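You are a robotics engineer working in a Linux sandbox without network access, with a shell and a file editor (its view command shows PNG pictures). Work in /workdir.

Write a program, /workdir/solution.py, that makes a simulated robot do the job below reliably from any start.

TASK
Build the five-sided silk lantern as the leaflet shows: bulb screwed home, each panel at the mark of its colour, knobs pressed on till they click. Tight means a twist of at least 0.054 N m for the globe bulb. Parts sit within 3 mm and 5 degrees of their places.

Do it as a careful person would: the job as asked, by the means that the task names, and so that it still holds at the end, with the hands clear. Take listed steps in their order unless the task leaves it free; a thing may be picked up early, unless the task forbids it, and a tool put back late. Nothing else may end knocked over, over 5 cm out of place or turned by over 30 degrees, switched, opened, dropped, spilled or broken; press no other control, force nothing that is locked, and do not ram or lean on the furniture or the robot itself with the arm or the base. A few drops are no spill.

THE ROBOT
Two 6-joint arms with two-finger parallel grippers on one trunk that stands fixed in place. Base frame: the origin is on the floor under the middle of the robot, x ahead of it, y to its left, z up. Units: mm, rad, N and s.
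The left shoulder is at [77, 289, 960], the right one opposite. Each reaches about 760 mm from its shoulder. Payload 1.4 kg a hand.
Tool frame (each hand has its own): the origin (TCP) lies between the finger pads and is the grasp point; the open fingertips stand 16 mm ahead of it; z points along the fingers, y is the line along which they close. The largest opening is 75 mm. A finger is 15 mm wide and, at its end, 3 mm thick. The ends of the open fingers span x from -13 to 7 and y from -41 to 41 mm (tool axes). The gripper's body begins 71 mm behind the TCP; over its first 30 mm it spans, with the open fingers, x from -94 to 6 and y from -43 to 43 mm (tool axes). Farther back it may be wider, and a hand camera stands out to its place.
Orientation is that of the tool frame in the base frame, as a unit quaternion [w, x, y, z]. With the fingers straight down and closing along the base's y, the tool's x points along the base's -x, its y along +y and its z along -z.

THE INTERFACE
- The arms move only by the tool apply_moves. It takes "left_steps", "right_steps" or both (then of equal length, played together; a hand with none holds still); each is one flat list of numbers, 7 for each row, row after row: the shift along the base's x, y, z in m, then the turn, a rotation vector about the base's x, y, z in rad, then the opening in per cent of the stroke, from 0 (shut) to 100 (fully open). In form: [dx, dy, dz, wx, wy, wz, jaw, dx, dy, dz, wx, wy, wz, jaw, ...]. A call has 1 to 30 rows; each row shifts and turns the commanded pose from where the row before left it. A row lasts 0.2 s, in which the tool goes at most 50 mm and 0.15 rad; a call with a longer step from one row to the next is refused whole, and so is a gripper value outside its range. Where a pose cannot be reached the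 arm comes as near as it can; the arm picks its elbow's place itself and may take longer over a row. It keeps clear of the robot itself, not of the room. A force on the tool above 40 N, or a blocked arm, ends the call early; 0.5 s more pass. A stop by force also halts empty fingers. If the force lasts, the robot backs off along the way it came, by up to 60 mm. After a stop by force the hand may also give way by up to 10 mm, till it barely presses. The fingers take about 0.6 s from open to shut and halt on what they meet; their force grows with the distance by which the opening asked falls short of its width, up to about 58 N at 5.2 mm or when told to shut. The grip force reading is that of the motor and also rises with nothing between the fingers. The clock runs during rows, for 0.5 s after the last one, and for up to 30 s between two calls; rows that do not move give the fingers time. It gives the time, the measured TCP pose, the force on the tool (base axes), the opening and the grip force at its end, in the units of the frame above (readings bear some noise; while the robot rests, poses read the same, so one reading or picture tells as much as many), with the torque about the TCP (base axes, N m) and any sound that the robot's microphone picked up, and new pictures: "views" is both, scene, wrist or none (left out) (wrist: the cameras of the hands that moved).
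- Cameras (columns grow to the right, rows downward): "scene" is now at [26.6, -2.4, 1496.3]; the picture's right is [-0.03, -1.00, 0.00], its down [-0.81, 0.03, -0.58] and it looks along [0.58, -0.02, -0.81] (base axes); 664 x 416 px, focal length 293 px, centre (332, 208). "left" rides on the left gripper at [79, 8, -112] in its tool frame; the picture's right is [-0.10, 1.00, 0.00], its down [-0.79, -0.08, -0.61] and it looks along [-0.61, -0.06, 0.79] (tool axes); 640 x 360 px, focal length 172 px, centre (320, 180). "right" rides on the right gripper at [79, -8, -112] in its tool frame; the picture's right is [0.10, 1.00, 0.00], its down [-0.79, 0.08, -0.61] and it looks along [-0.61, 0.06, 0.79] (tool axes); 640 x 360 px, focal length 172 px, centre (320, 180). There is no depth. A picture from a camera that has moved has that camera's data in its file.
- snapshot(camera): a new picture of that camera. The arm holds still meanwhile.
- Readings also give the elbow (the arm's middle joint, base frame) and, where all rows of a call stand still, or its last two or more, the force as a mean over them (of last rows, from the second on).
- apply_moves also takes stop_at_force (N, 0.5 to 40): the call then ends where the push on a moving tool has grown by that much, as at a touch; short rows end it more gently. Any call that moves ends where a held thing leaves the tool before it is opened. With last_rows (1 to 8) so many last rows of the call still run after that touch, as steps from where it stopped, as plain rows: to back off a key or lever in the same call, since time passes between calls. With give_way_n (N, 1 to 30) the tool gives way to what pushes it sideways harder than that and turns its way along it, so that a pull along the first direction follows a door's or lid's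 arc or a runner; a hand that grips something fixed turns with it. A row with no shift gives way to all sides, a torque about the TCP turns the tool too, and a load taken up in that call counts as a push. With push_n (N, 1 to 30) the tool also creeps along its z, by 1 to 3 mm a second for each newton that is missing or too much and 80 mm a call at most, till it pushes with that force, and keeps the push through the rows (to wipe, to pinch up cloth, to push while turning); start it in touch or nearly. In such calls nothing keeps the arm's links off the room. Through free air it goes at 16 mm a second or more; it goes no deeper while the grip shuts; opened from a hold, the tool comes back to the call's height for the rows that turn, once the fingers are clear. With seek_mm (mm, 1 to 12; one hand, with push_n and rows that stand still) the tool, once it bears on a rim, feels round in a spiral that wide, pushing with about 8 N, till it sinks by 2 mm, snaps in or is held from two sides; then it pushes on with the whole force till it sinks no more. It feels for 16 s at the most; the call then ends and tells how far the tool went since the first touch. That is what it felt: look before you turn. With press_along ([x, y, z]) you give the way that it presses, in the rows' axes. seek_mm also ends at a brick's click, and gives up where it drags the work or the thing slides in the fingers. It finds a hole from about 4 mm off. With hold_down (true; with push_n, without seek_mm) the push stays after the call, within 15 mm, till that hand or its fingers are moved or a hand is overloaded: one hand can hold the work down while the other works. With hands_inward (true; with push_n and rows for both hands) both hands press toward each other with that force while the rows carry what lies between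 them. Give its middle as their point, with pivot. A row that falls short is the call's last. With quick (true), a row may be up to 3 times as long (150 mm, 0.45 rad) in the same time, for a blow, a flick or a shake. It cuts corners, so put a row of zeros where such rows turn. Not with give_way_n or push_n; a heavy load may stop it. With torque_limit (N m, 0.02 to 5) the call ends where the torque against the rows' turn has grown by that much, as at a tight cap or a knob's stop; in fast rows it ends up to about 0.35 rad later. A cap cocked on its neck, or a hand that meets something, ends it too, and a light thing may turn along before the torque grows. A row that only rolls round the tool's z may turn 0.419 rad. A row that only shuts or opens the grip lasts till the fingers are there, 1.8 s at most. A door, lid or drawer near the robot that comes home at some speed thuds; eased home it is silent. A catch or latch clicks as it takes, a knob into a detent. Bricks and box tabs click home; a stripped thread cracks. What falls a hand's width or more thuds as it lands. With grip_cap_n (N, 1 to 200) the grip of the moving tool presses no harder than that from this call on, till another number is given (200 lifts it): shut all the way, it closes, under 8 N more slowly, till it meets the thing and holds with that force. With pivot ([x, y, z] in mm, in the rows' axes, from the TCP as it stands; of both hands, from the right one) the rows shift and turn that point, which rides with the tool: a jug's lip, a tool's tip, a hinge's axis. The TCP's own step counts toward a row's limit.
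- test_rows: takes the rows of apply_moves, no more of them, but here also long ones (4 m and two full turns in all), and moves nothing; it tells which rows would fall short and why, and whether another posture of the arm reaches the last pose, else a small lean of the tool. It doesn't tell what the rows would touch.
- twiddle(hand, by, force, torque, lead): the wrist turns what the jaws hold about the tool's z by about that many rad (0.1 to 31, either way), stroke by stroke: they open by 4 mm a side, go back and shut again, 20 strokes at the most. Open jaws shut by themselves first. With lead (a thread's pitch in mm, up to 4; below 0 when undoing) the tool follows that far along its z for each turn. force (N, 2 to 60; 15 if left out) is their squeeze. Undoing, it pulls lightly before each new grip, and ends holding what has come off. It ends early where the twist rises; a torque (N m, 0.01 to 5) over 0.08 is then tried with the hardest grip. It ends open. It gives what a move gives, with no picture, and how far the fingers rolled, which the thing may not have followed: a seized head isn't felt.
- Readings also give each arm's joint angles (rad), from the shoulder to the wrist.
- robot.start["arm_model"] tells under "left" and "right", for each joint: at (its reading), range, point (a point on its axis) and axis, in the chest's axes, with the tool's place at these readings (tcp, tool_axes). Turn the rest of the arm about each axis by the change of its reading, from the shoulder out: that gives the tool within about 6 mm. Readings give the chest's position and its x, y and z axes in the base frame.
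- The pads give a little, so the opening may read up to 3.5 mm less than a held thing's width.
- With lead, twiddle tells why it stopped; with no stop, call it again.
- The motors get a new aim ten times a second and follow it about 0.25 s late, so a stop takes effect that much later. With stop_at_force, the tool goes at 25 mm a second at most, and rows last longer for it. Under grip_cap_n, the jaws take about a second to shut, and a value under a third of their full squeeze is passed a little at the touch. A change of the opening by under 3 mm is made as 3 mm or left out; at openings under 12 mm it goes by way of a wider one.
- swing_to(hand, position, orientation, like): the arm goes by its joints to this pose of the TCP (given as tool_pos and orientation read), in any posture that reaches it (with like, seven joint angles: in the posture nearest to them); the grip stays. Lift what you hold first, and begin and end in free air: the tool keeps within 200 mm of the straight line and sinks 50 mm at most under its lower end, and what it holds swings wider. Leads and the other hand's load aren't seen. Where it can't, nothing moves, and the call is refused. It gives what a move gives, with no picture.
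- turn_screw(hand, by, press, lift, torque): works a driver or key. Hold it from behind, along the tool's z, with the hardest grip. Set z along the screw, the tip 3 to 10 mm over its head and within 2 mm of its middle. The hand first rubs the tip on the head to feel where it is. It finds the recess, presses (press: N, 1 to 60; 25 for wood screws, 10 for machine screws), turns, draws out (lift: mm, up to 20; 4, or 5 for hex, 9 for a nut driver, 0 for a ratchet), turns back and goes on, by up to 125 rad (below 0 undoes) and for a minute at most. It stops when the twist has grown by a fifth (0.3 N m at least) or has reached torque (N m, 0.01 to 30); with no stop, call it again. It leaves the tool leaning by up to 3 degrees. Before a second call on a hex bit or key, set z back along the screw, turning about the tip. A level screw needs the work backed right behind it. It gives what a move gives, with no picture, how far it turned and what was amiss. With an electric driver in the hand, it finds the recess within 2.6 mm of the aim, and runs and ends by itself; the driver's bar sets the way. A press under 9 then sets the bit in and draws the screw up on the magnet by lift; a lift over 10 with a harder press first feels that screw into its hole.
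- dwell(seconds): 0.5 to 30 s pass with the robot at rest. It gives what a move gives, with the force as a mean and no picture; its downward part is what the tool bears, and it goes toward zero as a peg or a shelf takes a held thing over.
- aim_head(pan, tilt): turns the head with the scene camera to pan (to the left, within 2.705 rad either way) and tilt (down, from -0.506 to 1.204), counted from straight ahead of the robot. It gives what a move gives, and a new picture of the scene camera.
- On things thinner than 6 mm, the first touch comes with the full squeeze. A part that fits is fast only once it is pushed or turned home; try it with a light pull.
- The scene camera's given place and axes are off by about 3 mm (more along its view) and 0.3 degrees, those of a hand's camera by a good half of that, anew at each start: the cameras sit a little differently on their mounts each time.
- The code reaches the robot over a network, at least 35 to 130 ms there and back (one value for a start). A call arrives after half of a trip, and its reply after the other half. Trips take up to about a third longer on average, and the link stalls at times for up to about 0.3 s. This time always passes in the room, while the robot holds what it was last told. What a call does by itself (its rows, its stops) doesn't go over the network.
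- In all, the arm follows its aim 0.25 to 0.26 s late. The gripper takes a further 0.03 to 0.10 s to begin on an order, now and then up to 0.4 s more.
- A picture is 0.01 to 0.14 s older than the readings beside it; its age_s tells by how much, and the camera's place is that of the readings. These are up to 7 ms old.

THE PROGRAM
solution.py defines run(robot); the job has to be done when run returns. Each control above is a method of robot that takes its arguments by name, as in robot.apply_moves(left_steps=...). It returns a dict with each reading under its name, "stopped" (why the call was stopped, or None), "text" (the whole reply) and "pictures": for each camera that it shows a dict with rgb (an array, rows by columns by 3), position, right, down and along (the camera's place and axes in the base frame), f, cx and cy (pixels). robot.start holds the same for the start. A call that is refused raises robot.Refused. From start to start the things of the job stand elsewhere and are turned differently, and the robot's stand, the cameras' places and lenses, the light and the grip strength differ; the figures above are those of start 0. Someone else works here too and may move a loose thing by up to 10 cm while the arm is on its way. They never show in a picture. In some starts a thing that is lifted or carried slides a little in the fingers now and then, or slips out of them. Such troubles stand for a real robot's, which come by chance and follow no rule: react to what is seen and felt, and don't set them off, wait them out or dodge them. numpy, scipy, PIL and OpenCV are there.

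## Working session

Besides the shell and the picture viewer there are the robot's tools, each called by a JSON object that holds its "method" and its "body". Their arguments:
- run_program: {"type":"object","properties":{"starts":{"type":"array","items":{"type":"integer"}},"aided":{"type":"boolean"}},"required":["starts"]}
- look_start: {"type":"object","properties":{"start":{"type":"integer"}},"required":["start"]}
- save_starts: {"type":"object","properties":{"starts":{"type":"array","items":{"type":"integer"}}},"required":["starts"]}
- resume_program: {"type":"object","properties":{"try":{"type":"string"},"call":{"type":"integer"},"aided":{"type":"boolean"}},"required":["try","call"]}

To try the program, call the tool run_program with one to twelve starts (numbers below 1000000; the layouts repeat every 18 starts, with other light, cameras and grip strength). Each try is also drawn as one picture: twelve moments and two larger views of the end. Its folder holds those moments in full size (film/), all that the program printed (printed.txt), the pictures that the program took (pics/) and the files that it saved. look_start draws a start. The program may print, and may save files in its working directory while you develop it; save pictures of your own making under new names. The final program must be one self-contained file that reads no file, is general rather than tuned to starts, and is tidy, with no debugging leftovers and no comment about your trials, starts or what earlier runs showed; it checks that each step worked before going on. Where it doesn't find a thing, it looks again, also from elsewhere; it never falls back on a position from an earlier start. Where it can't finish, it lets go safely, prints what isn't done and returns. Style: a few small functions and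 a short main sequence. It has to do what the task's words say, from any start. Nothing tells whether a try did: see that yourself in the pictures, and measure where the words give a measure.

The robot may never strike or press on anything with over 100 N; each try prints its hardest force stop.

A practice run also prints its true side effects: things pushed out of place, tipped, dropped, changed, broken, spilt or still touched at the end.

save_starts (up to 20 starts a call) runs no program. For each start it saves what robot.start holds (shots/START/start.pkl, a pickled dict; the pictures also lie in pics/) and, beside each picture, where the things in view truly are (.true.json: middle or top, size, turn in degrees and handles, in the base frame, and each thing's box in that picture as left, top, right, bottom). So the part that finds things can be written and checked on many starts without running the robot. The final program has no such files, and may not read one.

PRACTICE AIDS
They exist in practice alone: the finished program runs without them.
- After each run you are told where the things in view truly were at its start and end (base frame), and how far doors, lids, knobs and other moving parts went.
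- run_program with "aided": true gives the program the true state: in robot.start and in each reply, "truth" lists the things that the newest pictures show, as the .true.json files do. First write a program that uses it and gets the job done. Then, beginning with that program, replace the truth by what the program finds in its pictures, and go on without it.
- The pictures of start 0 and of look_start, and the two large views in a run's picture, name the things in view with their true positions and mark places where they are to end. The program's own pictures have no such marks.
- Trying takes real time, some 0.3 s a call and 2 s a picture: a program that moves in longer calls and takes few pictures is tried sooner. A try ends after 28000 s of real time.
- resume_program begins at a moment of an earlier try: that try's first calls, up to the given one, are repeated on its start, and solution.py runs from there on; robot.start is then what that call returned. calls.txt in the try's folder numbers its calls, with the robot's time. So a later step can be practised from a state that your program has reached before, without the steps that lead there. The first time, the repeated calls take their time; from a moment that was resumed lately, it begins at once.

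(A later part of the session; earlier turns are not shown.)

```bash
cd /workdir; cat src/p9*; cat dev/x0.py dev/e20.py dev/mk.sh dev/dry.py dev/smoke.py
```

```text
# ---------------------------------------------------------------- the steps of the leaflet

# The wrist's reading (N m) of a tight bulb: twice what is asked, as friction shows in it too.
TIGHT = 0.11


def get_bearings(room):
    """Let each hand look at the base, which shows how far off its readings are, and read the colours of the marks."""
    votes, patch = 0, box_corners(range(-12, 13, 4), (-14, -12, -10), [0])
    for arm in room.arms:
        view(room, arm, place(room.base.pose, DECK * UP), 130)
        arm.calibrate()
        sight(room, arm, room.base)
        votes += colour_votes(arm.look(), [place(room.base.pose @ side(k), patch) for k in range(5)])
    room.marks = matched(votes)


def read_colours(room):
    """Tell the panels apart by their upper edges."""
    rack, arm = room.panels[0].on, room.right
    yaw = round(math.degrees(heading(rack.pose[:3, 0])))
    view(room, arm, place(rack.pose, (0, 0, 110)), 70, yaw + np.array([-50, -40, -30, 30, 40, 50]))
    sight(room, arm, rack)
    for panel in room.panels:
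        room.see(arm, panel)
    patch = box_corners(range(-32, 33, 4), [0], (100, 104, 108))
    votes = colour_votes(arm.look(), [place(panel.pose, patch) for panel in room.panels])
    for panel, colour in zip(room.panels, matched(votes)):
        panel.name, panel.shape = colour + " panel", PANELS[colour]


def slide_base(room):
    """Slide the base by its socket to where both arms can work on it; the hand has to lead it, as it lags behind."""
    base = room.base
    goal = lead = work_place(room)

    def placed():
        return np.abs(twist_to(base.pose, goal) / [6, 6, 99, 1, 1, rad(2.5)]).max() < 1

    if placed():
        return
    _, arm, grasp, _, _ = best_move(room, base, base.pose, goal)
    close_in(room, arm, base, grasp)
    arm.grip(0, grip_cap_n=BASES.squeeze)
    for _ in range(5):
        hold, arm.way_out = inv(arm.pose) @ base.pose, lead @ grasp @ shift(z=-STAND_OFF)
        arm.glide(lead @ grasp, 8, push=-5.0)
        base.pose = set_down(arm.pose @ hold)
        room.see(arm, base, DRAGGED)
        if placed():
            break
        lead = nudged(lead, twist_to(base.pose, goal).clip(*np.outer((-1, 1), [8, 8, 0, 0, 0, 0.3])))
    arm.bear(0.0)
    let_go(arm, BASES)
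    sight(room, arm, base, DRAGGED)
    base.pose = set_down(base.pose)
    sight(room, arm, base, LOOSE)
    if max(panel_costs(room, base.pose)) > 5:
        raise Setback("a side of the base is out of reach")


def set_bulb(room):
    def steady(arm):
        nestle(arm)
        take_aim(room, arm, room.base, most_turn=25)
        pose = inv(room.base.pose) @ room.bulb.pose
        if math.hypot(*place(pose, GLOBE_HEIGHT * UP)[:2]) > 6 or pose[2, 2] < math.cos(rad(15)):
            raise Setback("the bulb would topple")

    build_in(room, room.bulb, room.base, [shift(z=BULB_CAUGHT)], steady)


def on_globe(room, arm, lean, angles):
    """Tool poses that hold the globe of the bulb in its socket, turned by these angles from straight ahead of the arm."""
    globe = place(room.base.pose, (BULB_CAUGHT - 2 + GLOBE_HEIGHT) * UP)
    return hand_poses(globe, math.degrees(heading(globe - shoulder(arm.side))) + np.array(angles), [lean])


def screwing_plan(room):
    """The arm, the least lean and the widest sweep with which the bulb can be turned."""
    for lean, sweep, arm in itertools.product((0, 10, 20, 30), (80, 48), (room.right, room.left)):
        tools = on_globe(room, arm, lean, (0, 0, -sweep, sweep))
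        tools[0] = tools[0] @ shift(z=-STAND_OFF)
        if leeway(arm.posture(tools)).min() > 0.08:
            return arm, lean, sweep
    raise Setback("the bulb is out of reach")


def screw_bulb(room):
    """Turn the bulb stroke by stroke, with a grip so light that it slips before the thread could strip."""
    (arm, lean, sweep), twists = screwing_plan(room), []
    room.go(arm, on_globe(room, arm, lean, [0])[0] @ shift(z=-STAND_OFF), BULBS.opening)
    sight(room, arm, room.base)
    sight(room, arm, room.bulb)
    arm.way_out = arm.pose
    arm.glide(on_globe(room, arm, lean, [0])[0], 8)
    while len(twists) < 90:
        back = on_globe(room, arm, lean, range(-sweep if twists else 0, sweep + 1, 16))
        arm.follow(arm.posture(back))
        arm.settle(back[-1], 1.0)
        arm.grip(0, grip_cap_n=8 if len(twists) < 60 else 12)
        for angle in range(sweep, -sweep, -16):
            arm.follow(arm.posture(on_globe(room, arm, lean, (angle - 5, angle - 11, angle - 16))), rest=2)
            twists.append(arm.twist)
            if sum(twists[-3:]) > 3 * TIGHT:
                let_go(arm, BULBS)
                room.bulb.pose = room.base.pose @ shift(z=BULB_HOME)
                return sight(room, arm, room.bulb)
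        arm.grip(BULBS.opening)
    raise Setback("the bulb does not get tight")


def vacant(room, host, seats):
    taken = [thing.pose[:3, 3] for thing in room.things if thing.seated]
    return [at for at in seats if np.linalg.norm(taken - (host.pose @ at)[:3, 3], axis=1).min() > 6]


def set_post(room):
    """Set the next post of the rack into the farthest empty hole."""
    holes = vacant(room, room.base, [corner(k) for k in range(5)])
    farthest = max(holes, key=lambda at: np.linalg.norm((room.base.pose @ at)[:3, 3] - shoulder(-1)))
    build_in(room, next(post for post in room.posts if not post.seated), room.base, [farthest])


def set_panel(room):
    panel = next(panel for panel in room.panels if not panel.seated)
    build_in(room, panel, room.base, [mark(room, panel)])


def set_ring(room):
    """Set the ring over the pins; from then on they stand where it holds them."""
    build_in(room, room.ring, room.base, [shift(z=DECK + POST_HEIGHT)])
    for post in room.posts:
        post.on = room.ring


def set_knob(room):
    """Press a knob on the pin that suits it best: first those with room round them, and those that only one arm reaches."""
    def urgency(knob):
        return (knob in [arm.held for arm in room.arms], knob not in missing(room),
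                min(table_gaps(room, knob.pose[None, :3, 3], [knob])[0], 22), np.linalg.norm(knob.pose[:3, 3] - shoulder(-1)))

    loose = [knob for knob in room.knobs if not knob.seated]
    if loose:
        pins = vacant(room, room.ring, [shift(*point) for point in polygon(5, HOLE_RADIUS, RING_HEIGHT)])
        build_in(room, max(loose, key=urgency), room.ring, pins, press)


# ---------------------------------------------------------------- setbacks, and the main sequence

TRIES = 8


def back_off(room):
    """Take the hands out of what they were at. What has slipped out has most likely fallen back; what has clicked stays."""
    for arm in room.arms:
        arm.anchor()
        part = arm.held
        if part and (arm.clicked or not arm.grips):
            part.whereabouts, part.seated = part.origin, arm.clicked
            let_go(arm, part.kind)
        elif arm.way_out is not None:
            arm.grip(arm.jaw if part else max(arm.jaw, arm.opening + 12))
            arm.withdraw()


def find_again(room, thing):
    """A part that was not at its place may lie anywhere on the table; else what it stands on may have been moved."""
    if thing.kind and not (thing.racked or thing.seated or thing is room.base):
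        room.blanks += [thing.pose] * (thing.kind is KNOBS)
        thing.whereabouts = thing.unfound
    before, root = room.base.pose, thing.root
    believe(room, root, spot(room, root, head_picture(room)), WARY if root in missing(room) else 1.0)
    if room.base.pose is not before:
        arm = room.left if room.right.held else room.right
        view(room, arm, place(room.base.pose, 100 * UP), 150)
        sight(room, arm, room.base, LOOSE)


def persist(room, step):
    """Do a step; after a setback, back off, find anew what was astray and try again."""
    astray = None
    for attempt in range(TRIES):
        room.whim = 0.2 * attempt
        try:
            if attempt:
                back_off(room)
            if astray:
                find_again(room, astray)
            return step(room)
        except (Setback, ValueError) as trouble:
            if attempt == TRIES - 1:
                raise Setback(str(trouble))
            print("Trying again, as", trouble)
            astray = getattr(trouble, "astray", None)


def stand_down(room):
    """Set down what the hands still hold, and take them clear."""
    back_off(room)
    for arm in room.arms:
        if arm.held:
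            part, arm.planned_hold = arm.held, arm.hold
            put(room, arm, None, part.origin[0], part.kind.lift)
            let_go(arm, part.kind)
        room.park(arm)


JOB = {"finding the parts": [survey, get_bearings, read_colours],
       "placing the base": [slide_base],
       "screwing in the bulb": [set_bulb, screw_bulb],
       "setting the posts": [set_post] * 5,
       "setting the panels": [set_panel] * 5,
       "setting the ring": [set_ring],
       "pressing on the knobs": [set_knob] * 5}


def run(robot):
    room, to_do = Room(robot), list(JOB)
    try:
        for task, steps in JOB.items():
            for step in steps:
                persist(room, step)
            to_do.remove(task)
        print("The lantern is built.")
    except Setback as setback:
        print("Giving up, as %s. Not done: %s." % (setback, ", ".join(to_do)))
    with contextlib.suppress(Setback):
        persist(room, stand_down)
# ---- experiment helpers
import sys,pickle,io,base64,zlib,time,traceback
np.set_printoptions(precision=1,suppress=True,linewidth=200)
LOG=[]; CUR={}
DEG=np.array([1,1,1,57.3,57.3,57.3])
def fmt(v): return '['+' '.join('%.1f'%x for x in v)+']'
TXT=[]
def say(*a,loud=False):
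    TXT.append(' '.join(map(str,(CUR['robot'].n,*a))))
    if loud: print(TXT[-1][:200] if 'Traceback' not in TXT[-1] else TXT[-1])
class Rec:
    """robot wrapper that logs"""
    def __init__(s,robot): s._r=robot; s.start=robot.start; s.Refused=robot.Refused; s.n=0; s.truth=robot.start.get('truth'); LOG.append(dict(robot.start,call='start',n=0)); CUR['robot']=s
    def __getattr__(s,k):
        f=getattr(s._r,k)
        def g(**kw):
            r=f(**kw); s.n+=1
            if r.get('truth'): s.truth=r['truth']
            e=dict(r,call=k,n=s.n,kw={a:b for a,b in kw.items() if 'steps' not in a})
            e['pictures']={c:dict(p,rgb=cv2.imencode('.png',np.asarray(p['rgb'],np.uint8))[1]) for c,p in r['pictures'].items()}
            LOG.append(e)
            extra=[l for l in r['text'].split('\n') if l and not l.startswith(('time','left_','right_','chest','head','left joints','right joints','stops so far'))]
            if r.get('stopped') or (extra and k not in('snapshot','aim_head')): say('  [%s]'%k,r.get('stopped') or '',*extra,loud=True)
            return r
        return g
def things(T,name): return [t for t in T or [] if name in t['name']]
def truth_base(t): return upright(t['centre'],rad(t['yaw']+90))@shift(-10.13,0,-30)
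def save(): pickle.dump(LOG,open('log.pkl','wb')); open('say.txt','w').write('\n'.join(TXT)+'\n')
def guard(f):
    def run(robot):
        try: f(Rec(robot))
        except Setback as e: say('SETBACK',e,[f.name for f in traceback.extract_tb(e.__traceback__) if f.name not in('g','run')],loud=True)
        except Exception: say(traceback.format_exc()[-1000:],loud=True)
        finally: save()
    return run
_locate=locate; _fi=Fit.__init__
def _fi2(s,*a,**k): _fi(s,*a,**k); CUR.setdefault('fits',[]).append(s); del CUR['fits'][:-8]
Fit.__init__=_fi2
def locate(pic,oth,shape,expected,cov,*a,**k):
    f=_locate(pic,oth,shape,expected,cov,*a,**k); CUR['fit']=(f,[(pic,oth)],shape,expected); CUR['cov']=cov; return f
_pi=Picture.__init__
def _pi2(s,data):
    _pi(s,data); s.entry=next((r for r in reversed(LOG) if r['pictures']),None)
Picture.__init__=_pi2
def _logfit(tag,own=None):
    f,views,shape,E=CUR['fit']; names={id(v):k for k,v in _named().items()}
    for pic,oth in views:
        e=pic.entry
        e.setdefault('fits',[]).append((tag,pic.pixels(shape.outline(f.pose,pic.eye,oth)[0]),pic.pixels(shape.outline(E,pic.eye,oth)[0]))); e['cam']=pic.pose.copy()
        e.setdefault('refit',[]).append(dict(tag=tag,members=[(names.get(id(m)),at) for m,at in getattr(shape,'members',[(shape,np.eye(4))])],E=E,cov=CUR['cov'],others=[o.astype(np.float32) for o in oth],cam=pic.pose.copy(),pose=f.pose,share=f.share,count=f.count,mates=[p.entry['n'] for p,_ in views]))
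    d=twist_to(E,f.pose) if own is None else twist_to(inv(own)@E,inv(own)@f.pose)
    say('   ',tag,'%d/%.2f'%(f.count,f.share),fmt(d*DEG),'' if f.good else 'BAD')
_see,_held=Room.see,Room.see_held
def see(s,arm,thing,*a,**k):
    r=_see(s,arm,thing,*a,**k); _logfit(arm.name[0]+' see '+thing.name); return r
def see_held(s,arm,looker,*a,**k):
    CUR['fits']=[]; r=_held(s,arm,looker,*a,**k)
    if r: CUR['fit']=(min(CUR['fits'],key=lambda f:np.abs(f.pose-arm.pose@arm.hold).sum()),*CUR['fit'][1:])
    _logfit(looker.name[0]+' held '+arm.held.name,arm.pose); return r
Room.see,Room.see_held=see,see_held
def wrap(name,before=None,after=None,owner=None):
    f=getattr(owner,name) if owner else globals()[name]
    def g(*a,**k):
        if before: before(*a,**k)
        r=f(*a,**k)
        if after: after(r,*a,**k)
        return r
    setattr(owner,name,g) if owner else globals().__setitem__(name,g)
lean=lambda P: round(math.degrees(math.acos(np.clip(-P[2,2],-1,1))))
wrap('take',lambda room,part,m: say('TAKE',part.name,m.arm.name,'cost %.1f'%m.cost,'lean',lean(m.start@m.grasp),lean(m.end@m.grasp),fmt(m.start[:3,3])),lambda r,room,part,m: say('  gripped',m.arm.opening,fmt(twist_to(inv(m.grasp),m.arm.hold)*DEG),'F',fmt(m.arm.force)))
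def relp(arm,seat,tag):
    t=twist_to(np.eye(4),inv(seat)@arm.pose@arm.hold)*DEG; say('  ',tag,fmt(t),'F',fmt(seat[:3,:3].T@arm.force),'o',arm.opening); return t[2]
wrap('enter',lambda room,arm,host,at,*a: CUR.__setitem__('seat',lambda: host.pose@at))
def _rel(tag): return lambda r,arm,*a,**k: relp(arm,CUR['seat'](),tag) if arm.held and CUR.get('seat') is not None else None
wrap('glide',None,_rel('glide'),Arm); wrap('stir',None,_rel('STIR'),Arm); wrap('bear',None,_rel('bear'),Arm); wrap('dip',None,_rel('dip'),Arm); wrap('settle',None,_rel('settle'),Arm)
wrap('let_go',lambda *a,**k: CUR.__setitem__('seat',None))
_follow=Arm.follow
def follow(s,postures,push=0.0,**k):
    q0,a0=s.q,s.aim
    try: _follow(s,postures,push,**k)
    finally: LOG[-1]['follow']=dict(arm=s.name,q0=q0,aim0=a0,goal=np.array(postures),aim=s.aim,q=s.q,push=push,force=s.force,held=s.held and s.held.name)
Arm.follow=follow
def _named():
    out={k:v for k,v in globals().items() if isinstance(v,(Shape,Kind))}
    for k,v in list(globals().items()):
        if isinstance(v,dict) and k.isupper() and k!='CUR': out.update({(k,c):s for c,s in v.items() if isinstance(s,Shape)})
    return out
def checkpoint(room,tag):
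    names={id(v):k for k,v in _named().items()}; names[id(room.robot)]='robot'
    if LOG[-1]['call']=='snapshot': room.left.read(room.robot.dwell(seconds=0.5))
    class P(pickle.Pickler):
        def persistent_id(s,o):
            if isinstance(o,type) and o.__name__ in globals() and globals()[o.__name__] is o and o.__module__==Room.__module__: return ('class',o.__name__)
            if isinstance(o,dict) and 'pictures' in o: return 'reply'
            if isinstance(o,Picture): return 'none'
            return names.get(id(o))
    buf=io.BytesIO(); P(buf).dump(room); LOG[-1].setdefault('ck',{})[tag]=(room.robot.n,base64.b85encode(zlib.compress(buf.getvalue()))); say('CHECKPOINT',tag)
def restore(robot):
    named=_named(); named.update(robot=robot,reply=robot.start,none=None)
    class U(pickle.Unpickler):
        def persistent_load(s,k): return globals()[k[1]] if k[0]=='class' else named[k]
    robot.n=STATE[0]; LOG[0]['n']=robot.n
    return U(io.BytesIO(zlib.decompress(base64.b85decode(STATE[1])))).load()
def report(room,key):
    T=room.robot.truth; b=things(T,'base')
    if not b: return
    B=truth_base(b[0])
    say('   truth',*['%s %s y%d t%s;'%(t['name'].split()[0 if 'panel' in t['name'] else -1],fmt(place(inv(B),np.array(t['centre']))),wrapped(t['yaw']-b[0]['yaw']-90,360),t.get('tilt')) for t in things(T,key) if np.linalg.norm(np.array(t['centre'][:2])-B[:2,3])<110])

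_print=print
def print(*a):
    e=sys.exc_info()[1]
    if a[0]=='Trying again, as': say('SETBACK',e,[f.name for f in traceback.extract_tb(e.__traceback__) if f.name not in('g','run','persist')])
    if a[0].startswith('Giving up'): say('SETBACK FINAL',e,[f.name for f in traceback.extract_tb(e.__traceback__) if f.name not in('g','run','persist')])
    _print(*[str(x)[:150] if a[0]=='Trying again, as' else x for x in a])
_travel=Room.travel
def travel(s,arm,pose,jaw=None):
    try: _travel(s,arm,pose,jaw)
    except Setback as e:
        if 'no way' in str(e): g=arm.posture(pose); say('NOWAY',fmt(arm.q*57.3),fmt(g*57.3),'leeway %.2f'%leeway(g),fmt(s.clearance(arm,np.array([arm.q,g]),arm.opening,place(arm.hold,arm.held.shape.filling()) if arm.held else ())))
        raise
Room.travel=travel
wrap('look_on',None,lambda r,room,arm: say('  witness at',fmt(place(inv(arm.held.pose)@arm.other.pose,arm.other.mount[:3,3])),'lean',lean(arm.other.pose)))
wrap('calibrate',None,lambda r,arm: say('  calibrate',arm.name,CUR['fit'][0].count,'%.2f'%CUR['fit'][0].share,fmt(twist_to(np.eye(4),inv(arm.pose)@CUR['fit'][0].pose)*DEG)),Arm)
wrap('feel_table',lambda arm: CUR.__setitem__('z',arm.offsets[8]),lambda r,arm: say('  table felt dz %.1f'%(arm.offsets[8]-CUR['z']),'F',fmt(arm.force)))
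wrap('spot',None,lambda r,room,thing,pic: say('  spot',thing.name,fmt(r.pose[:3,3]),'%.2f'%r.clarity))
def _after(r,room,f):
    if f.__name__.startswith(('set','screw','slide')): report(room,f.__name__.split('_')[1])
    checkpoint(room,'s%d'%CUR.setdefault('k',0)); CUR['k']+=1
    if f is slide_base: say('  slid off by',fmt(twist_to(CUR['goal'],room.base.pose)*DEG),fmt(panel_costs(room,room.base.pose)))
    if f in (get_bearings,read_colours): say(room.marks,[p.name for p in room.panels])
    if f is stand_down: say('ALL DONE' if all(k.seated for k in room.knobs) else 'STOOD DOWN')
wrap('screwing_plan',None,lambda r,room: say('  screw',r[0].name,*r[1:]))
wrap('work_place',None,lambda r,room: (CUR.__setitem__('goal',r),say('  work place',fmt(r[:3,3]),fmt(twist_to(room.base.pose,r)*DEG),fmt(panel_costs(room,r)))))
wrap('size_up',lambda room,b: CUR.__setitem__('b',b.pose),lambda r,room,b: say('  size_up',fmt(twist_to(CUR['b'],b.pose)*DEG)))
wrap('take_aim',None,lambda r,room,arm,*a,**k: relp(arm,CUR['seat'](),'aimed') if CUR.get('seat') else None)
wrap('persist',None,_after)
run=guard(run)
#!/bin/bash
# mk.sh eN [run tag]
cd /workdir; cat src/p*.py dev/x0.py dev/$1.py > solution.py
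if [ -n "$2" ]; then python - "$2" "$3" >> solution.py <<'PY'
import sys,pickle,glob
n,_,st=sys.argv[1].partition(':')
for r in pickle.load(open(glob.glob(f'/workdir/runs/{int(n):03d}_start{st or "*"}/log.pkl')[0],'rb')):
    if sys.argv[2] in r.get('ck',{}): s=r['ck'][sys.argv[2]]
print('STATE=',repr(s)); print('resume at call',s[0],file=sys.stderr)
PY
fi
python -c "import ast;ast.parse(open('solution.py').read())"
# dry.py S..: whole job on an ideal kinematic robot, vision stubbed; checks logic and planning
from a33 import *
import util,traceback
class Dry:
    Refused=KeyError
    def __init__(s,room,start):
        s.room,s.start,s.n,s.turns=room,start,0,0; s.q={}; s.cmd={}; s.op={'left':75.,'right':75.}; s.worst=(99,'')
        for a in room.arms: s.q[a.name]=a.q.copy(); s.cmd[a.name]=forward(a.side,a.q)
    def reply(s,**more):
        s.n+=1; r=dict(stopped=None,text='',heard='snap' if any(a.held and a.held.name=='knob' and a.push>5 for a in s.room.arms) else None,pictures=s.start['pictures'])
        for a in s.room.arms:
            q=s.q[a.name]; r.update({a.name+'_joint angles':np.insert(q,2,0),a.name+'_tool_pos':forward(a.side,q)[:3,3],a.name+'_opening':s.op[a.name],a.name+'_wrist_force':[0,0,0],a.name+'_wrist_torque':[0,0,.2*(s.turns>4)]})
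        return r
    def apply_moves(s,**k):
        for a in s.room.arms:
            for row in np.reshape(k.get(a.name+'_steps',[]),(-1,7)):
                s.cmd[a.name]=nudged(s.cmd[a.name],row[:6]*[1e3,1e3,1e3,1,1,1]); aim=inverse(a.side,s.cmd[a.name])
                s.q[a.name]=np.clip(s.q[a.name],aim-.8*SLACK[1],aim-.8*SLACK[0]); s.op[a.name]=row[6]*.75
                if row[6]==0:
                    t=min((t for t in s.room.things if t.kind),key=lambda t:t.shape.distance(t.pose,(a.pose@shift(z=8))[None,:3,3])[0]) if not a.held else a.held
                    s.op[a.name]=t.kind.width
        if k.get('grip_cap_n')==8: s.turns+=1
        return s.reply()
    def swing_to(s,hand,like,**k):
        a=getattr(s.room,hand); s.q[hand]=np.delete(like,2); s.cmd[hand]=forward(a.side,s.q[hand]); return s.reply()
    def snapshot(s,**k): return s.reply()
    def aim_head(s,**k): return s.reply()
def desc(m):
    l=lambda P: '%d'%round(math.degrees(math.acos(np.clip(-(P@m.grasp)[2,2],-1,1))))
    return '%s%.1f(%s>%s)'%(m.arm.name[0],m.cost,l(m.start),l(m.end))
def held(s,arm,*a): arm.hold_doubt=np.eye(6); return True
util.feel_table=lambda a: None; util.spot=lambda room,t,p: Find(1,t.pose); Arm.bear=lambda s,p: setattr(s,'clicked',s.clicked or p>5); Arm.calibrate=lambda s: None; Room.see=lambda *a,**k: True; Room.see_held=held
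util.enter=lambda room,arm,host,at,h: (arm.glide(host.pose@at@inv(arm.hold),6),arm.settle(host.pose@at@inv(arm.hold),.5))
_take=util.take; OUT=[]
def take(room,part,m): OUT.append(part.name[:2]+':'+desc(m)); _take(room,part,m)
util.take=take
_r=Room.route
def route(s,arm,goal,margin):
    t=time.time(); r=_r(s,arm,goal,margin)
    if r is None: OUT.append('FAIL%d'%margin)
    elif time.time()-t>1.5 or len(r)>3: OUT.append('[%d,%.0fs]'%(len(r),time.time()-t))
    return r
Room.route=route
_sp=util.screwing_plan
def sp(room): r=_sp(room); OUT.append('screw:%s%d/%d'%(r[0].name[0],*r[1:])); return r
util.screwing_plan=sp
if __name__=='__main__':
  for s in map(int,sys.argv[1:]):
    t=time.time(); room=saved_room(s); marks=room.marks; names=[p.name.split()[0] for p in room.panels]; d=Dry(room,room.robot.start); room.robot=room.left.robot=room.right.robot=d; room.parked=set(); OUT.clear()
    for p in room.panels: p.play=(0.5,1,0.3,3,0.2,1)
    ans=[marks,names]; util.matched=lambda v: ans.pop(0)
    for f in sum(JOB.values(),[])[1:]+[stand_down]:
        try: f(room)
        except Setback as e: OUT.append('!!%s %s'%(e,[f.name for f in traceback.extract_tb(e.__traceback__)][1:])); break
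    print(s,*OUT,'calls',d.n,'%ds'%(time.time()-t),flush=True)
# replays the replies of an old run (same start) through solution.py until they run out of step
import pickle,sys,cv2,os,runpy
L=pickle.load(open('/workdir/runs/040_start2/log.pkl','rb'))
for r in L:
    for p in r['pictures'].values():
        if p['rgb'].ndim<3: p['rgb']=cv2.imdecode(p['rgb'],1)
class Done(BaseException): pass
class R:
    Refused=KeyError; start=L[0]; k=0
    def __getattr__(s,name):
        def f(**kw):
            for j in range(R.k+1,len(L)):
                if L[j]['call']==name:
                    R.k=j
                    if j>int(sys.argv[1]): raise Done
                    return L[j]
        return f
os.chdir('/workdir/tmp'); g=runpy.run_path('/workdir/solution.py')
try: g['run'](R())
except Done: print('smoke ok',R.k)
```

```bash
cd /workdir/dev; cat util.py a33.py ed.py a86.py; ls ../runs | tail -30
```

```text
import sys,glob,pickle,os,json,time
_src=''.join(open(f).read() for f in sorted(glob.glob('/workdir/src/p*.py')))
exec(compile(_src,'src','exec'))
np.set_printoptions(precision=2,suppress=True,linewidth=180)
def overlay(pic,items,sc=3,box=None,gamma=0.7,rad=6):
    im=cv2.resize((255*(pic.rgb[:,:,::-1]/255.)**gamma).astype(np.uint8),None,fx=sc,fy=sc,interpolation=cv2.INTER_CUBIC)
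    for k,P in enumerate(items):
        if isinstance(P,tuple): P=P[0].outline(P[1],pic.eye,P[2] if len(P)>2 else ())[0]
        for u in pic.pixels(np.array(P,float).reshape(-1,3)):
            if np.all(np.abs(u)<5000): cv2.circle(im,tuple(((u+.5)*sc*8-4).astype(int)),rad,[(0,255,0),(0,0,255),(255,255,0),(255,0,255)][k%4],-1,cv2.LINE_AA,3)
    if box is not None: box=[int(max(b,0)) for b in box]; im=im[box[1]*sc:box[3]*sc,box[0]*sc:box[2]*sc]
    return im
def sheet(ims,cols,name='/workdir/tmp/a.png'):
    H=max(i.shape[0] for i in ims); W=max(i.shape[1] for i in ims); rows=(len(ims)+cols-1)//cols
    g=np.zeros((rows*H,cols*W,3),np.uint8)
    for k,i in enumerate(ims): g[k//cols*H:k//cols*H+i.shape[0],k%cols*W:k%cols*W+i.shape[1]]=i
    cv2.imwrite(name,g)
def load(n):
    n,_,s=str(n).partition(':'); return pickle.load(open(glob.glob(f'/workdir/runs/{int(n):03d}_start{s or "*"}/log.pkl')[0],'rb'))
def truth_base(t): return upright(t['centre'],rad(t['yaw']+90))@shift(-10.13,0,-30)
def shots(n):
    out=[]
    last={}
    for r in load(n):
        last.update({k:v for k,v in r.items() if k.endswith('opening')})
        if 'cam' in r:
            p=Picture(r['pictures'][r['arm']]); p.pose=r['cam']; p.r=r; p.tool=r['tool']; p.occ=gripper_shape(last[r['arm']+'_opening']).solids(r['tool'],1.0); out.append(p)
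    return out
def fitparams(fn,par,views,free,reaches=(3,2,1.5,1.5,1.2,1.2),sig=(3,3,3,2,2,2),verbose=True):
    """views: list of [pic, pose, others]; poses are refitted (weak prior); par dict; free names"""
    n=len(free); exp=[v[1].copy() for v in views]
    for reach in reaches:
        H=np.eye(n)*1e-2; g=np.zeros(n); keepers=[]; tot=0; ok=0; ss=0
        S=fn(**par); Sd=[fn(**{**par,k:par[k]+1e-3}) for k in free]
        for v,e in zip(views,exp):
            pic,P,oth=v; pts,tan,lay=S.outline(P,pic.eye,oth); px,nr=pic.outward(pts,tan); keep=pic.contains(px)
            D=[]
            for s in Sd:
                p2=s.outline(P,pic.eye,oth)[0]
                if len(p2)!=len(pts):
                    from scipy.spatial import cKDTree; p2=p2[cKDTree(p2).query(pts)[1]]
                D.append((((pic.pixels(p2)-px)*nr).sum(1)/1e-3).clip(-20,20))
            D=np.array(D).T[keep]
            f=Fit.__new__(Fit); f.pose=P; A,gap,ql=f.measure(pic,oth,S,reach); A=A[:,:6]
            w=(ql>0.08)/(1+(gap/(0.4*reach))**2)**2/0.25
            pr=np.linalg.inv(spread(sig)); Hpp=A.T*w@A+pr; bp=A.T@(w*gap)+pr@twist_to(P,e); Hpd=A.T*w@D
            Hi=np.linalg.inv(Hpp); H+=D.T*w@D-Hpd.T@Hi@Hpd; g+=D.T@(w*gap)-Hpd.T@Hi@bp; keepers.append((Hi,bp,Hpd))
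            good=(ql>0.08)&(np.abs(gap)<0.6); tot+=len(gap); ok+=good.sum(); ss+=(gap[good]**2).sum()
        d=np.linalg.solve(H,g)
        for k,x in zip(free,d): par[k]+=x
        for v,(Hi,bp,Hpd) in zip(views,keepers): v[1]=nudged(v[1],Hi@(bp-Hpd@d))
    if verbose: print({k:(round(float(par[k]),2),round(float(s),2)) for k,s in zip(free,np.sqrt(np.diag(np.linalg.inv(H))))},ok,tot,round((ss/max(ok,1))**.5,2))
    return par
def probe(pic,pts):
    px=pic.pixels(np.array(pts,float)).round().astype(int); return np.array(tones(cv2.blur(pic.rgb,(3,3))[px[:,1],px[:,0]])).T

def picture_of(r,cam=None):
    d=dict(list(r['pictures'].values())[0]); d['rgb']=cv2.imdecode(d['rgb'],1); p=Picture(d)
    if cam is not None: p.pose=cam
    return p
def cases(run,key=''):
    for r in load(run):
        for c in r.get('refit',[]):
            if key in c['tag']:
                get=lambda n: globals()[n] if isinstance(n,str) else globals()[n[0]][n[1]]
                yield dict(c,n=r['n'],pic=picture_of(r,c['cam']),shape=Group(*[(get(n),at) for n,at in c['members']]),others=[o.astype(float) for o in c['others']],truth=r.get('truth'))
if os.path.exists('/workdir/tmp/a.png'): os.remove('/workdir/tmp/a.png')
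def ck_room(run,tag):
    import io,zlib,base64
    L=load(run); st=[r['ck'][tag] for r in L if tag in r.get('ck',{})][-1]
    named={k:v for k,v in globals().items() if isinstance(v,(Shape,Kind))}; named.update({('PANELS',c):s for c,s in PANELS.items()}); named.update(robot=None,reply=None,none=None)
    class U(pickle.Unpickler):
        def persistent_load(s,k): return globals()[k[1]] if k[0]=='class' else named[k]
    return U(io.BytesIO(zlib.decompress(base64.b85decode(st[1])))).load()
from util import *
import util
class Fake:
    Refused=Exception
    def __init__(s,f):
        s.L=pickle.load(open(f,'rb')); s.start=s.L[0]; s.r=next(r for r in s.L if r['call']=='aim_head')
    def aim_head(s,**k): return s.r
def fake_room(f):
    room=Room(Fake(f)); room.parked={'left','right'}; return room
def saved_room(s):
    room=fake_room(f'/workdir/runs/021_start{s}/log.pkl'); d=pickle.load(open(f'/workdir/tmp/room{s}.pkl','rb')); room.leaflet=d['leaflet']; room.table=d['table']; room.furniture+=[Thing('leaflet',LEAFLET_STAND,room.leaflet),Thing("furniture", furniture_shape(), room.table)]; stock(room)
    for t,(n,P) in zip(room.things,d['things']):
        t.name,t.pose=n,P
        if n.endswith(' panel'): t.shape=PANELS[n.split()[0]]
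    room.marks=d['marks']; return room
if __name__=='__main__':
  ims=[]; _bf=util.best_fit
  def bf(*a,**k):
    f=_bf(*a,**k); sh.append('%.2f'%(f[0])); return f
  util.best_fit=bf
  for s in map(int,sys.argv[2:]):
    room=fake_room(glob.glob(f'/workdir/runs/{int(sys.argv[1]):03d}_start{s}/log.pkl')[0]); t=time.time(); sh=[]; survey(room); T=room.robot.r['truth']
    room.leaflet=room.furniture[1].pose; pickle.dump(dict(leaflet=room.leaflet,table=room.table,things=[(t.name,t.pose) for t in room.things],marks=room.marks),open(f'/workdir/tmp/room{s}.pkl','wb'))
    out=[]
    for th in room.things:
        c={'base':[10.13,0,30],'ring':[0,0,5],'bulb':[0,0,32.5],'post':[0,0,58],'knob':[0,0,10]}.get(th.name,[0,0,55])
        key=th.name.split()[0] if 'rack' not in th.name else 'xx'; tt=[x for x in T if key in x['name'] and (key!='bulb' or 'globe' in x['name'])]
        if tt and key not in('post','knob','ring'):
            d=min(np.linalg.norm(place(th.pose@r,np.array(c,float))[:2]-x['centre'][:2]) for x in tt for r in (spins(5) if key=='base' else spins(1))); out.append('%s%.0f'%(key[0:2],d))
    tb=truth_base([x for x in T if 'base' in x['name']][0]); k0=round((heading(tb[:3,0])-heading(room.base.pose[:3,0]))/FIFTH)
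    print(s,' '.join(sh),'|',' '.join(out),''.join(room.marks[(k+k0)%5][0] for k in range(5)),'%.0fs'%(time.time()-t))
    p=Picture(room.robot.r['pictures']['scene']); c=p.pixels(place(room.leaflet,np.array([-180.,-200,0])))
    ims.append(overlay(p,[(th.shape,th.pose,room.solids(th)) for th in room.things],2,(c[0]-130,c[1]-70,c[0]+130,c[1]+90),rad=4))
  sheet(ims,3,'/workdir/tmp/a%s.png'%sys.argv[2])
def sub(f,a,b):
    import glob
    f=glob.glob('/workdir/src/%s*'%f)[0] if '/' not in f else f
    s=open(f).read(); assert s.count(a)==1,(f,a,s.count(a)); open(f,'w').write(s.replace(a,b))
from util import *
np.set_printoptions(precision=1)
L=load(sys.argv[1]); a,b=int(sys.argv[2]),int(sys.argv[3])
for r in L:
    f=r.get('follow')
    if a<=r['n']<=b and f:
        sd=1 if f['arm']=='left' else -1
        print(r['n'],'q0',np.degrees(f['q0']),'want',np.degrees(f['goal'][-1]-f['q0']),'lead',np.degrees(f['aim']-f['goal'][-1]),'got',np.degrees(f['q']-f['q0']))
041_start4
041_start5
041_start8
042_start1
042_start11
042_start12
042_start4
042_start5
042_start8
043_start17
044_start0
044_start1
044_start10
044_start12
044_start13
044_start14
044_start15
044_start17
044_start2
044_start4
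044_start5
044_start7
045_start0
045_start1
045_start13
045_start14
045_start15
045_start16
045_start17
045_start4
```

```bash
cd /workdir/dev; grep -n "TAKE ring" -A40 ../runs/045_start13/say.txt | cut -c1-170 | head -70; grep -n "TAKE blue" -A45 ../runs/045_start4/say.txt | cut -c1-150 | head -60
```

```text
339:463 TAKE ring right cost 0.3 lean 10 10 [397.3 133.7 740.0]
340-466     r see ring 276/0.78 [1.8 2.6 9.3 0.5 0.1 0.1] 
341-472     r see ring 271/0.96 [-1.7 1.3 -0.0 -0.1 0.1 0.2] 
342-478   gripped 34.0 [2.2 0.0 -1.5 0.0 -0.0 0.0] F [-2.1 -1.1 4.6]
343-480     r held ring 249/0.89 [-0.6 0.7 -0.2 -0.2 -0.4 -0.1] 
344-482     r see base 89/0.44 [3.7 -2.3 -4.3 -0.3 0.2 -0.0] 
345-482     r held ring 254/0.91 [-0.1 -0.1 -0.0 -0.1 0.1 -0.1] 
346-487    glide [1.5 1.4 19.9 0.4 -0.2 -0.1] F [-0.3 0.2 0.9] o 34.0
347-488     r see base 46/0.30 [-0.1 0.2 0.4 0.0 -0.0 0.0] BAD
348-488 SETBACK the base is not where it was ['set_ring', 'build_in', 'bring', 'put', 'enter', 'take_aim', 'sight']
349-490    glide [2.5 1.3 19.2 0.3 -0.3 -0.0] F [-0.1 0.1 -1.0] o 34.0
350-492   spot base [330.4 -138.5 739.7] 0.18
351-493     r held ring 249/0.89 [-0.1 -0.0 0.1 0.1 0.2 0.2] 
352-493    aimed [148.9 376.2 82.8 -10.9 5.5 -131.7] F [1.6 -1.1 -1.6] o 34.0
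353-495     r see base 83/0.43 [-0.4 0.9 0.0 0.1 0.1 -0.1] 
354-495     r held ring 253/0.90 [0.1 0.0 0.0 -0.1 -0.1 -0.2] 
355-495    aimed [4.9 0.4 41.5 -0.5 -0.6 -0.1] F [-0.9 -0.4 -0.6] o 34.0
356-498    settle [0.3 -1.6 42.8 -0.8 0.5 0.1] F [-0.1 -0.7 -0.2] o 34.0
357-499    glide [1.8 2.4 19.3 0.6 -0.1 -0.0] F [0.2 -0.6 0.3] o 34.0
358-500     r see base 50/0.33 [-0.2 -0.9 0.3 0.0 -0.0 -0.2] BAD
359-500 SETBACK the base is not where it was ['set_ring', 'build_in', 'bring', 'put', 'enter', 'take_aim', 'sight']
360-502    glide [3.0 1.8 19.2 0.5 -0.6 0.1] F [0.4 -0.2 -2.8] o 34.0
361-504   spot base [330.3 -138.5 739.7] 0.20
362-505     r held ring 247/0.88 [-0.1 -0.0 -0.0 0.0 0.1 0.2] 
363-505    aimed [149.0 376.1 83.4 -11.2 5.4 -131.8] F [0.9 -0.4 -1.4] o 34.0
364-507     r see base 96/0.51 [-2.5 -0.4 -0.1 -0.2 0.3 -0.2] 
365-507     r held ring 253/0.90 [0.2 -0.1 0.1 -0.0 -0.4 -0.1] 
366-507    aimed [-2.1 1.9 39.4 1.1 -0.4 145.4] F [1.7 0.1 -2.0] o 34.0
367-511    settle [-3.2 0.5 39.8 0.4 -0.2 144.0] F [0.7 0.0 -1.0] o 34.0
368-512    glide [0.4 -1.0 20.5 -0.1 -0.3 -0.0] F [0.8 0.6 0.2] o 34.0
369-513     r see base 40/0.26 [-1.5 0.0 -0.0 0.0 0.2 0.0] BAD
370-513 SETBACK the base is not where it was ['set_ring', 'build_in', 'bring', 'put', 'enter', 'take_aim', 'sight']
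371-515    glide [-0.2 -1.2 19.8 -0.4 -0.1 -0.1] F [-1.7 -1.1 -2.2] o 34.0
372-517   spot base [330.4 -138.5 739.7] 0.19
373-518     r held ring 247/0.88 [-0.2 0.1 -0.1 -0.0 0.3 0.1] 
374-518    aimed [98.3 -389.7 83.8 -1.7 -10.9 82.6] F [1.1 0.5 -0.2] o 34.0
375-520     r see base 83/0.46 [0.1 -0.2 0.1 0.0 0.0 -0.2] 
376-520     r held ring 255/0.91 [0.2 -0.1 0.1 -0.0 -0.3 -0.1] 
377-520    aimed [-1.3 -2.1 38.2 -0.7 -0.4 1.5] F [-1.9 -0.9 -2.3] o 34.0
378-524    settle [1.9 0.4 38.3 -0.2 -0.3 0.0] F [-0.3 -1.8 -0.9] o 34.0
379-525    glide [0.3 -0.9 21.0 -0.1 -0.3 0.1] F [0.5 0.1 -0.2] o 34.0
257:432 TAKE blue panel right cost 2.1 lean 50 50 [408.9 -184.3 746.3]
258-435     r see panel rack 240/0.74 [0.5 1.3 -0.5 -0.2 0.6 -0.4] 
259-435     r see blue panel 24/0.34 [-0.6 -0.5 -0.1 -0.4 -0.2 -0.3] BAD
260-441     r see panel rack 210/0.79 [0.5 -0.5 0.3 -0.1 -0.0 -0.1] 
261-441     r see blue panel 19/0.22 [-0.5 0.9 -0.0 0.3 0.1 -0.1] BAD
262-447   gripped 3.1 [0.7 0.0 0.8 0.0 -0.2 0.0] F [-0.6 -0.3 0.4]
263-450     r see base 199/0.78 [7.5 1.2 -0.2 0.7 -0.9 -0.7] 
264-453    glide [-2.6 -0.6 117.9 -0.4 0.7 -0.2] F [0.5 -0.5 -0.1] o 3.1
265-454     r see base 192/0.80 [-1.1 2.9 0.6 0.2 -0.1 0.3] 
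266-454    aimed [-0.1 -2.5 117.1 -0.6 0.7 -0.5] F [0.5 -0.5 -0.1] o 3.1
267-461    settle [-0.9 1.1 184.7 4.0 -1.2 -0.1] F [-0.2 -1.1 -0.8] o 3.1
268-462    dip [3.5 -14.7 110.0 -7.0 -0.4 -0.3] F [-1.2 -2.3 7.6] o 3.1
269-463    dip [9.9 -22.7 106.0 -9.3 -1.9 -0.5] F [0.2 -0.1 12.0] o 3.2
270-464    glide [9.8 -0.3 106.0 1.0 -3.3 -0.6] F [-0.1 1.0 7.8] o 3.1
271-465    glide [1.0 2.8 121.8 0.5 -0.4 -0.5] F [0.4 -3.7 -2.6] o 3.1
272-466     r see base 167/0.80 [0.7 0.4 -0.5 0.1 -0.0 -0.0] 
273-466    aimed [0.5 2.4 122.2 0.4 -0.3 -0.4] F [0.4 -3.7 -2.6] o 3.1
274-473    settle [0.4 3.8 159.1 2.4 -0.7 -0.0] F [-1.1 -2.1 -1.7] o 3.1
275-475    dip [7.0 7.2 121.0 -1.2 -1.0 -0.4] F [-0.6 1.5 9.3] o 3.1
276-476    dip [7.7 9.3 122.3 -1.1 -1.1 -0.5] F [0.7 0.1 4.4] o 3.1
277-477    dip [11.3 2.6 112.9 -3.1 -2.1 -0.8] F [0.7 -0.3 8.0] o 3.2
278-478    glide [-0.0 -0.5 116.0 -0.6 -0.3 -0.0] F [1.8 3.9 1.5] o 3.1
279-479    glide [-4.0 -21.3 140.1 -0.3 0.1 0.1] F [0.7 3.0 0.2] o 3.1
280-480   witness at [-3.0 237.0 46.4] lean 49
281-481     r see base 160/0.79 [0.2 -1.2 0.3 -0.1 -0.0 -0.2] 
282-482     l see base 439/0.71 [-0.3 -0.2 -0.3 -0.0 0.4 0.1] 
283-482     l held blue panel 64/0.84 [11.0 -0.4 -30.1 0.0 17.8 -0.0] 
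284-482 SETBACK the blue panel has turned in the fingers ['set_panel', 'build_in', 'bring', 'put', 'enter', 'take_aim']
285-482 SETBACK no grasp takes the blue panel to its place ['set_panel', 'build_in', 'bring', 'next_move']
286-482 SETBACK no grasp takes the blue panel to its place ['set_panel', 'build_in', 'bring', 'next_move']
287-482 SETBACK no grasp takes the blue panel to its place ['set_panel', 'build_in', 'bring', 'next_move']
288-482 SETBACK no grasp takes the blue panel to its place ['set_panel', 'build_in', 'bring', 'next_move']
289-482 SETBACK no grasp takes the blue panel to its place ['set_panel', 'build_in', 'bring', 'next_move']
290-482 SETBACK no grasp takes the blue panel to its place ['set_panel', 'build_in', 'bring', 'next_move']
291-482 SETBACK FINAL no grasp takes the blue panel to its place []
292-483    aimed [-34.2 -20.9 151.4 -0.2 18.0 0.3] F [-0.4 3.4 0.8] o 3.1
293-484    aimed [-8.7 2.4 126.3 -1.2 0.8 0.8] F [-0.5 3.7 0.5] o 3.1
294-488    settle [-4.0 -1.7 139.0 -1.2 0.9 0.2] F [0.5 -1.3 -0.9] o 3.1
295-489    glide [-2.2 0.1 112.4 -0.4 0.3 0.0] F [-0.5 2.4 0.7] o 3.1
296-490    glide [-0.9 0.4 87.9 -0.0 0.2 -0.1] F [0.1 0.7 0.2] o 3.1
297-491    glide [-1.0 -0.0 61.3 -0.2 0.3 -0.1] F [0.2 -0.5 0.5] o 3.1
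298-492    glide [-0.9 -0.9 35.4 -0.2 0.2 -0.2] F [0.4 -0.2 1.4] o 3.1
299-493    glide [0.1 -0.1 11.5 -0.1 -0.1 -0.2] F [-0.3 0.3 1.8] o 3.1
300-494    glide [1.3 0.4 10.7 -0.1 -0.4 -0.2] F [-0.8 -1.2 4.7] o 3.1
301-497 CHECKPOINT s12
302-497 STOOD DOWN
```

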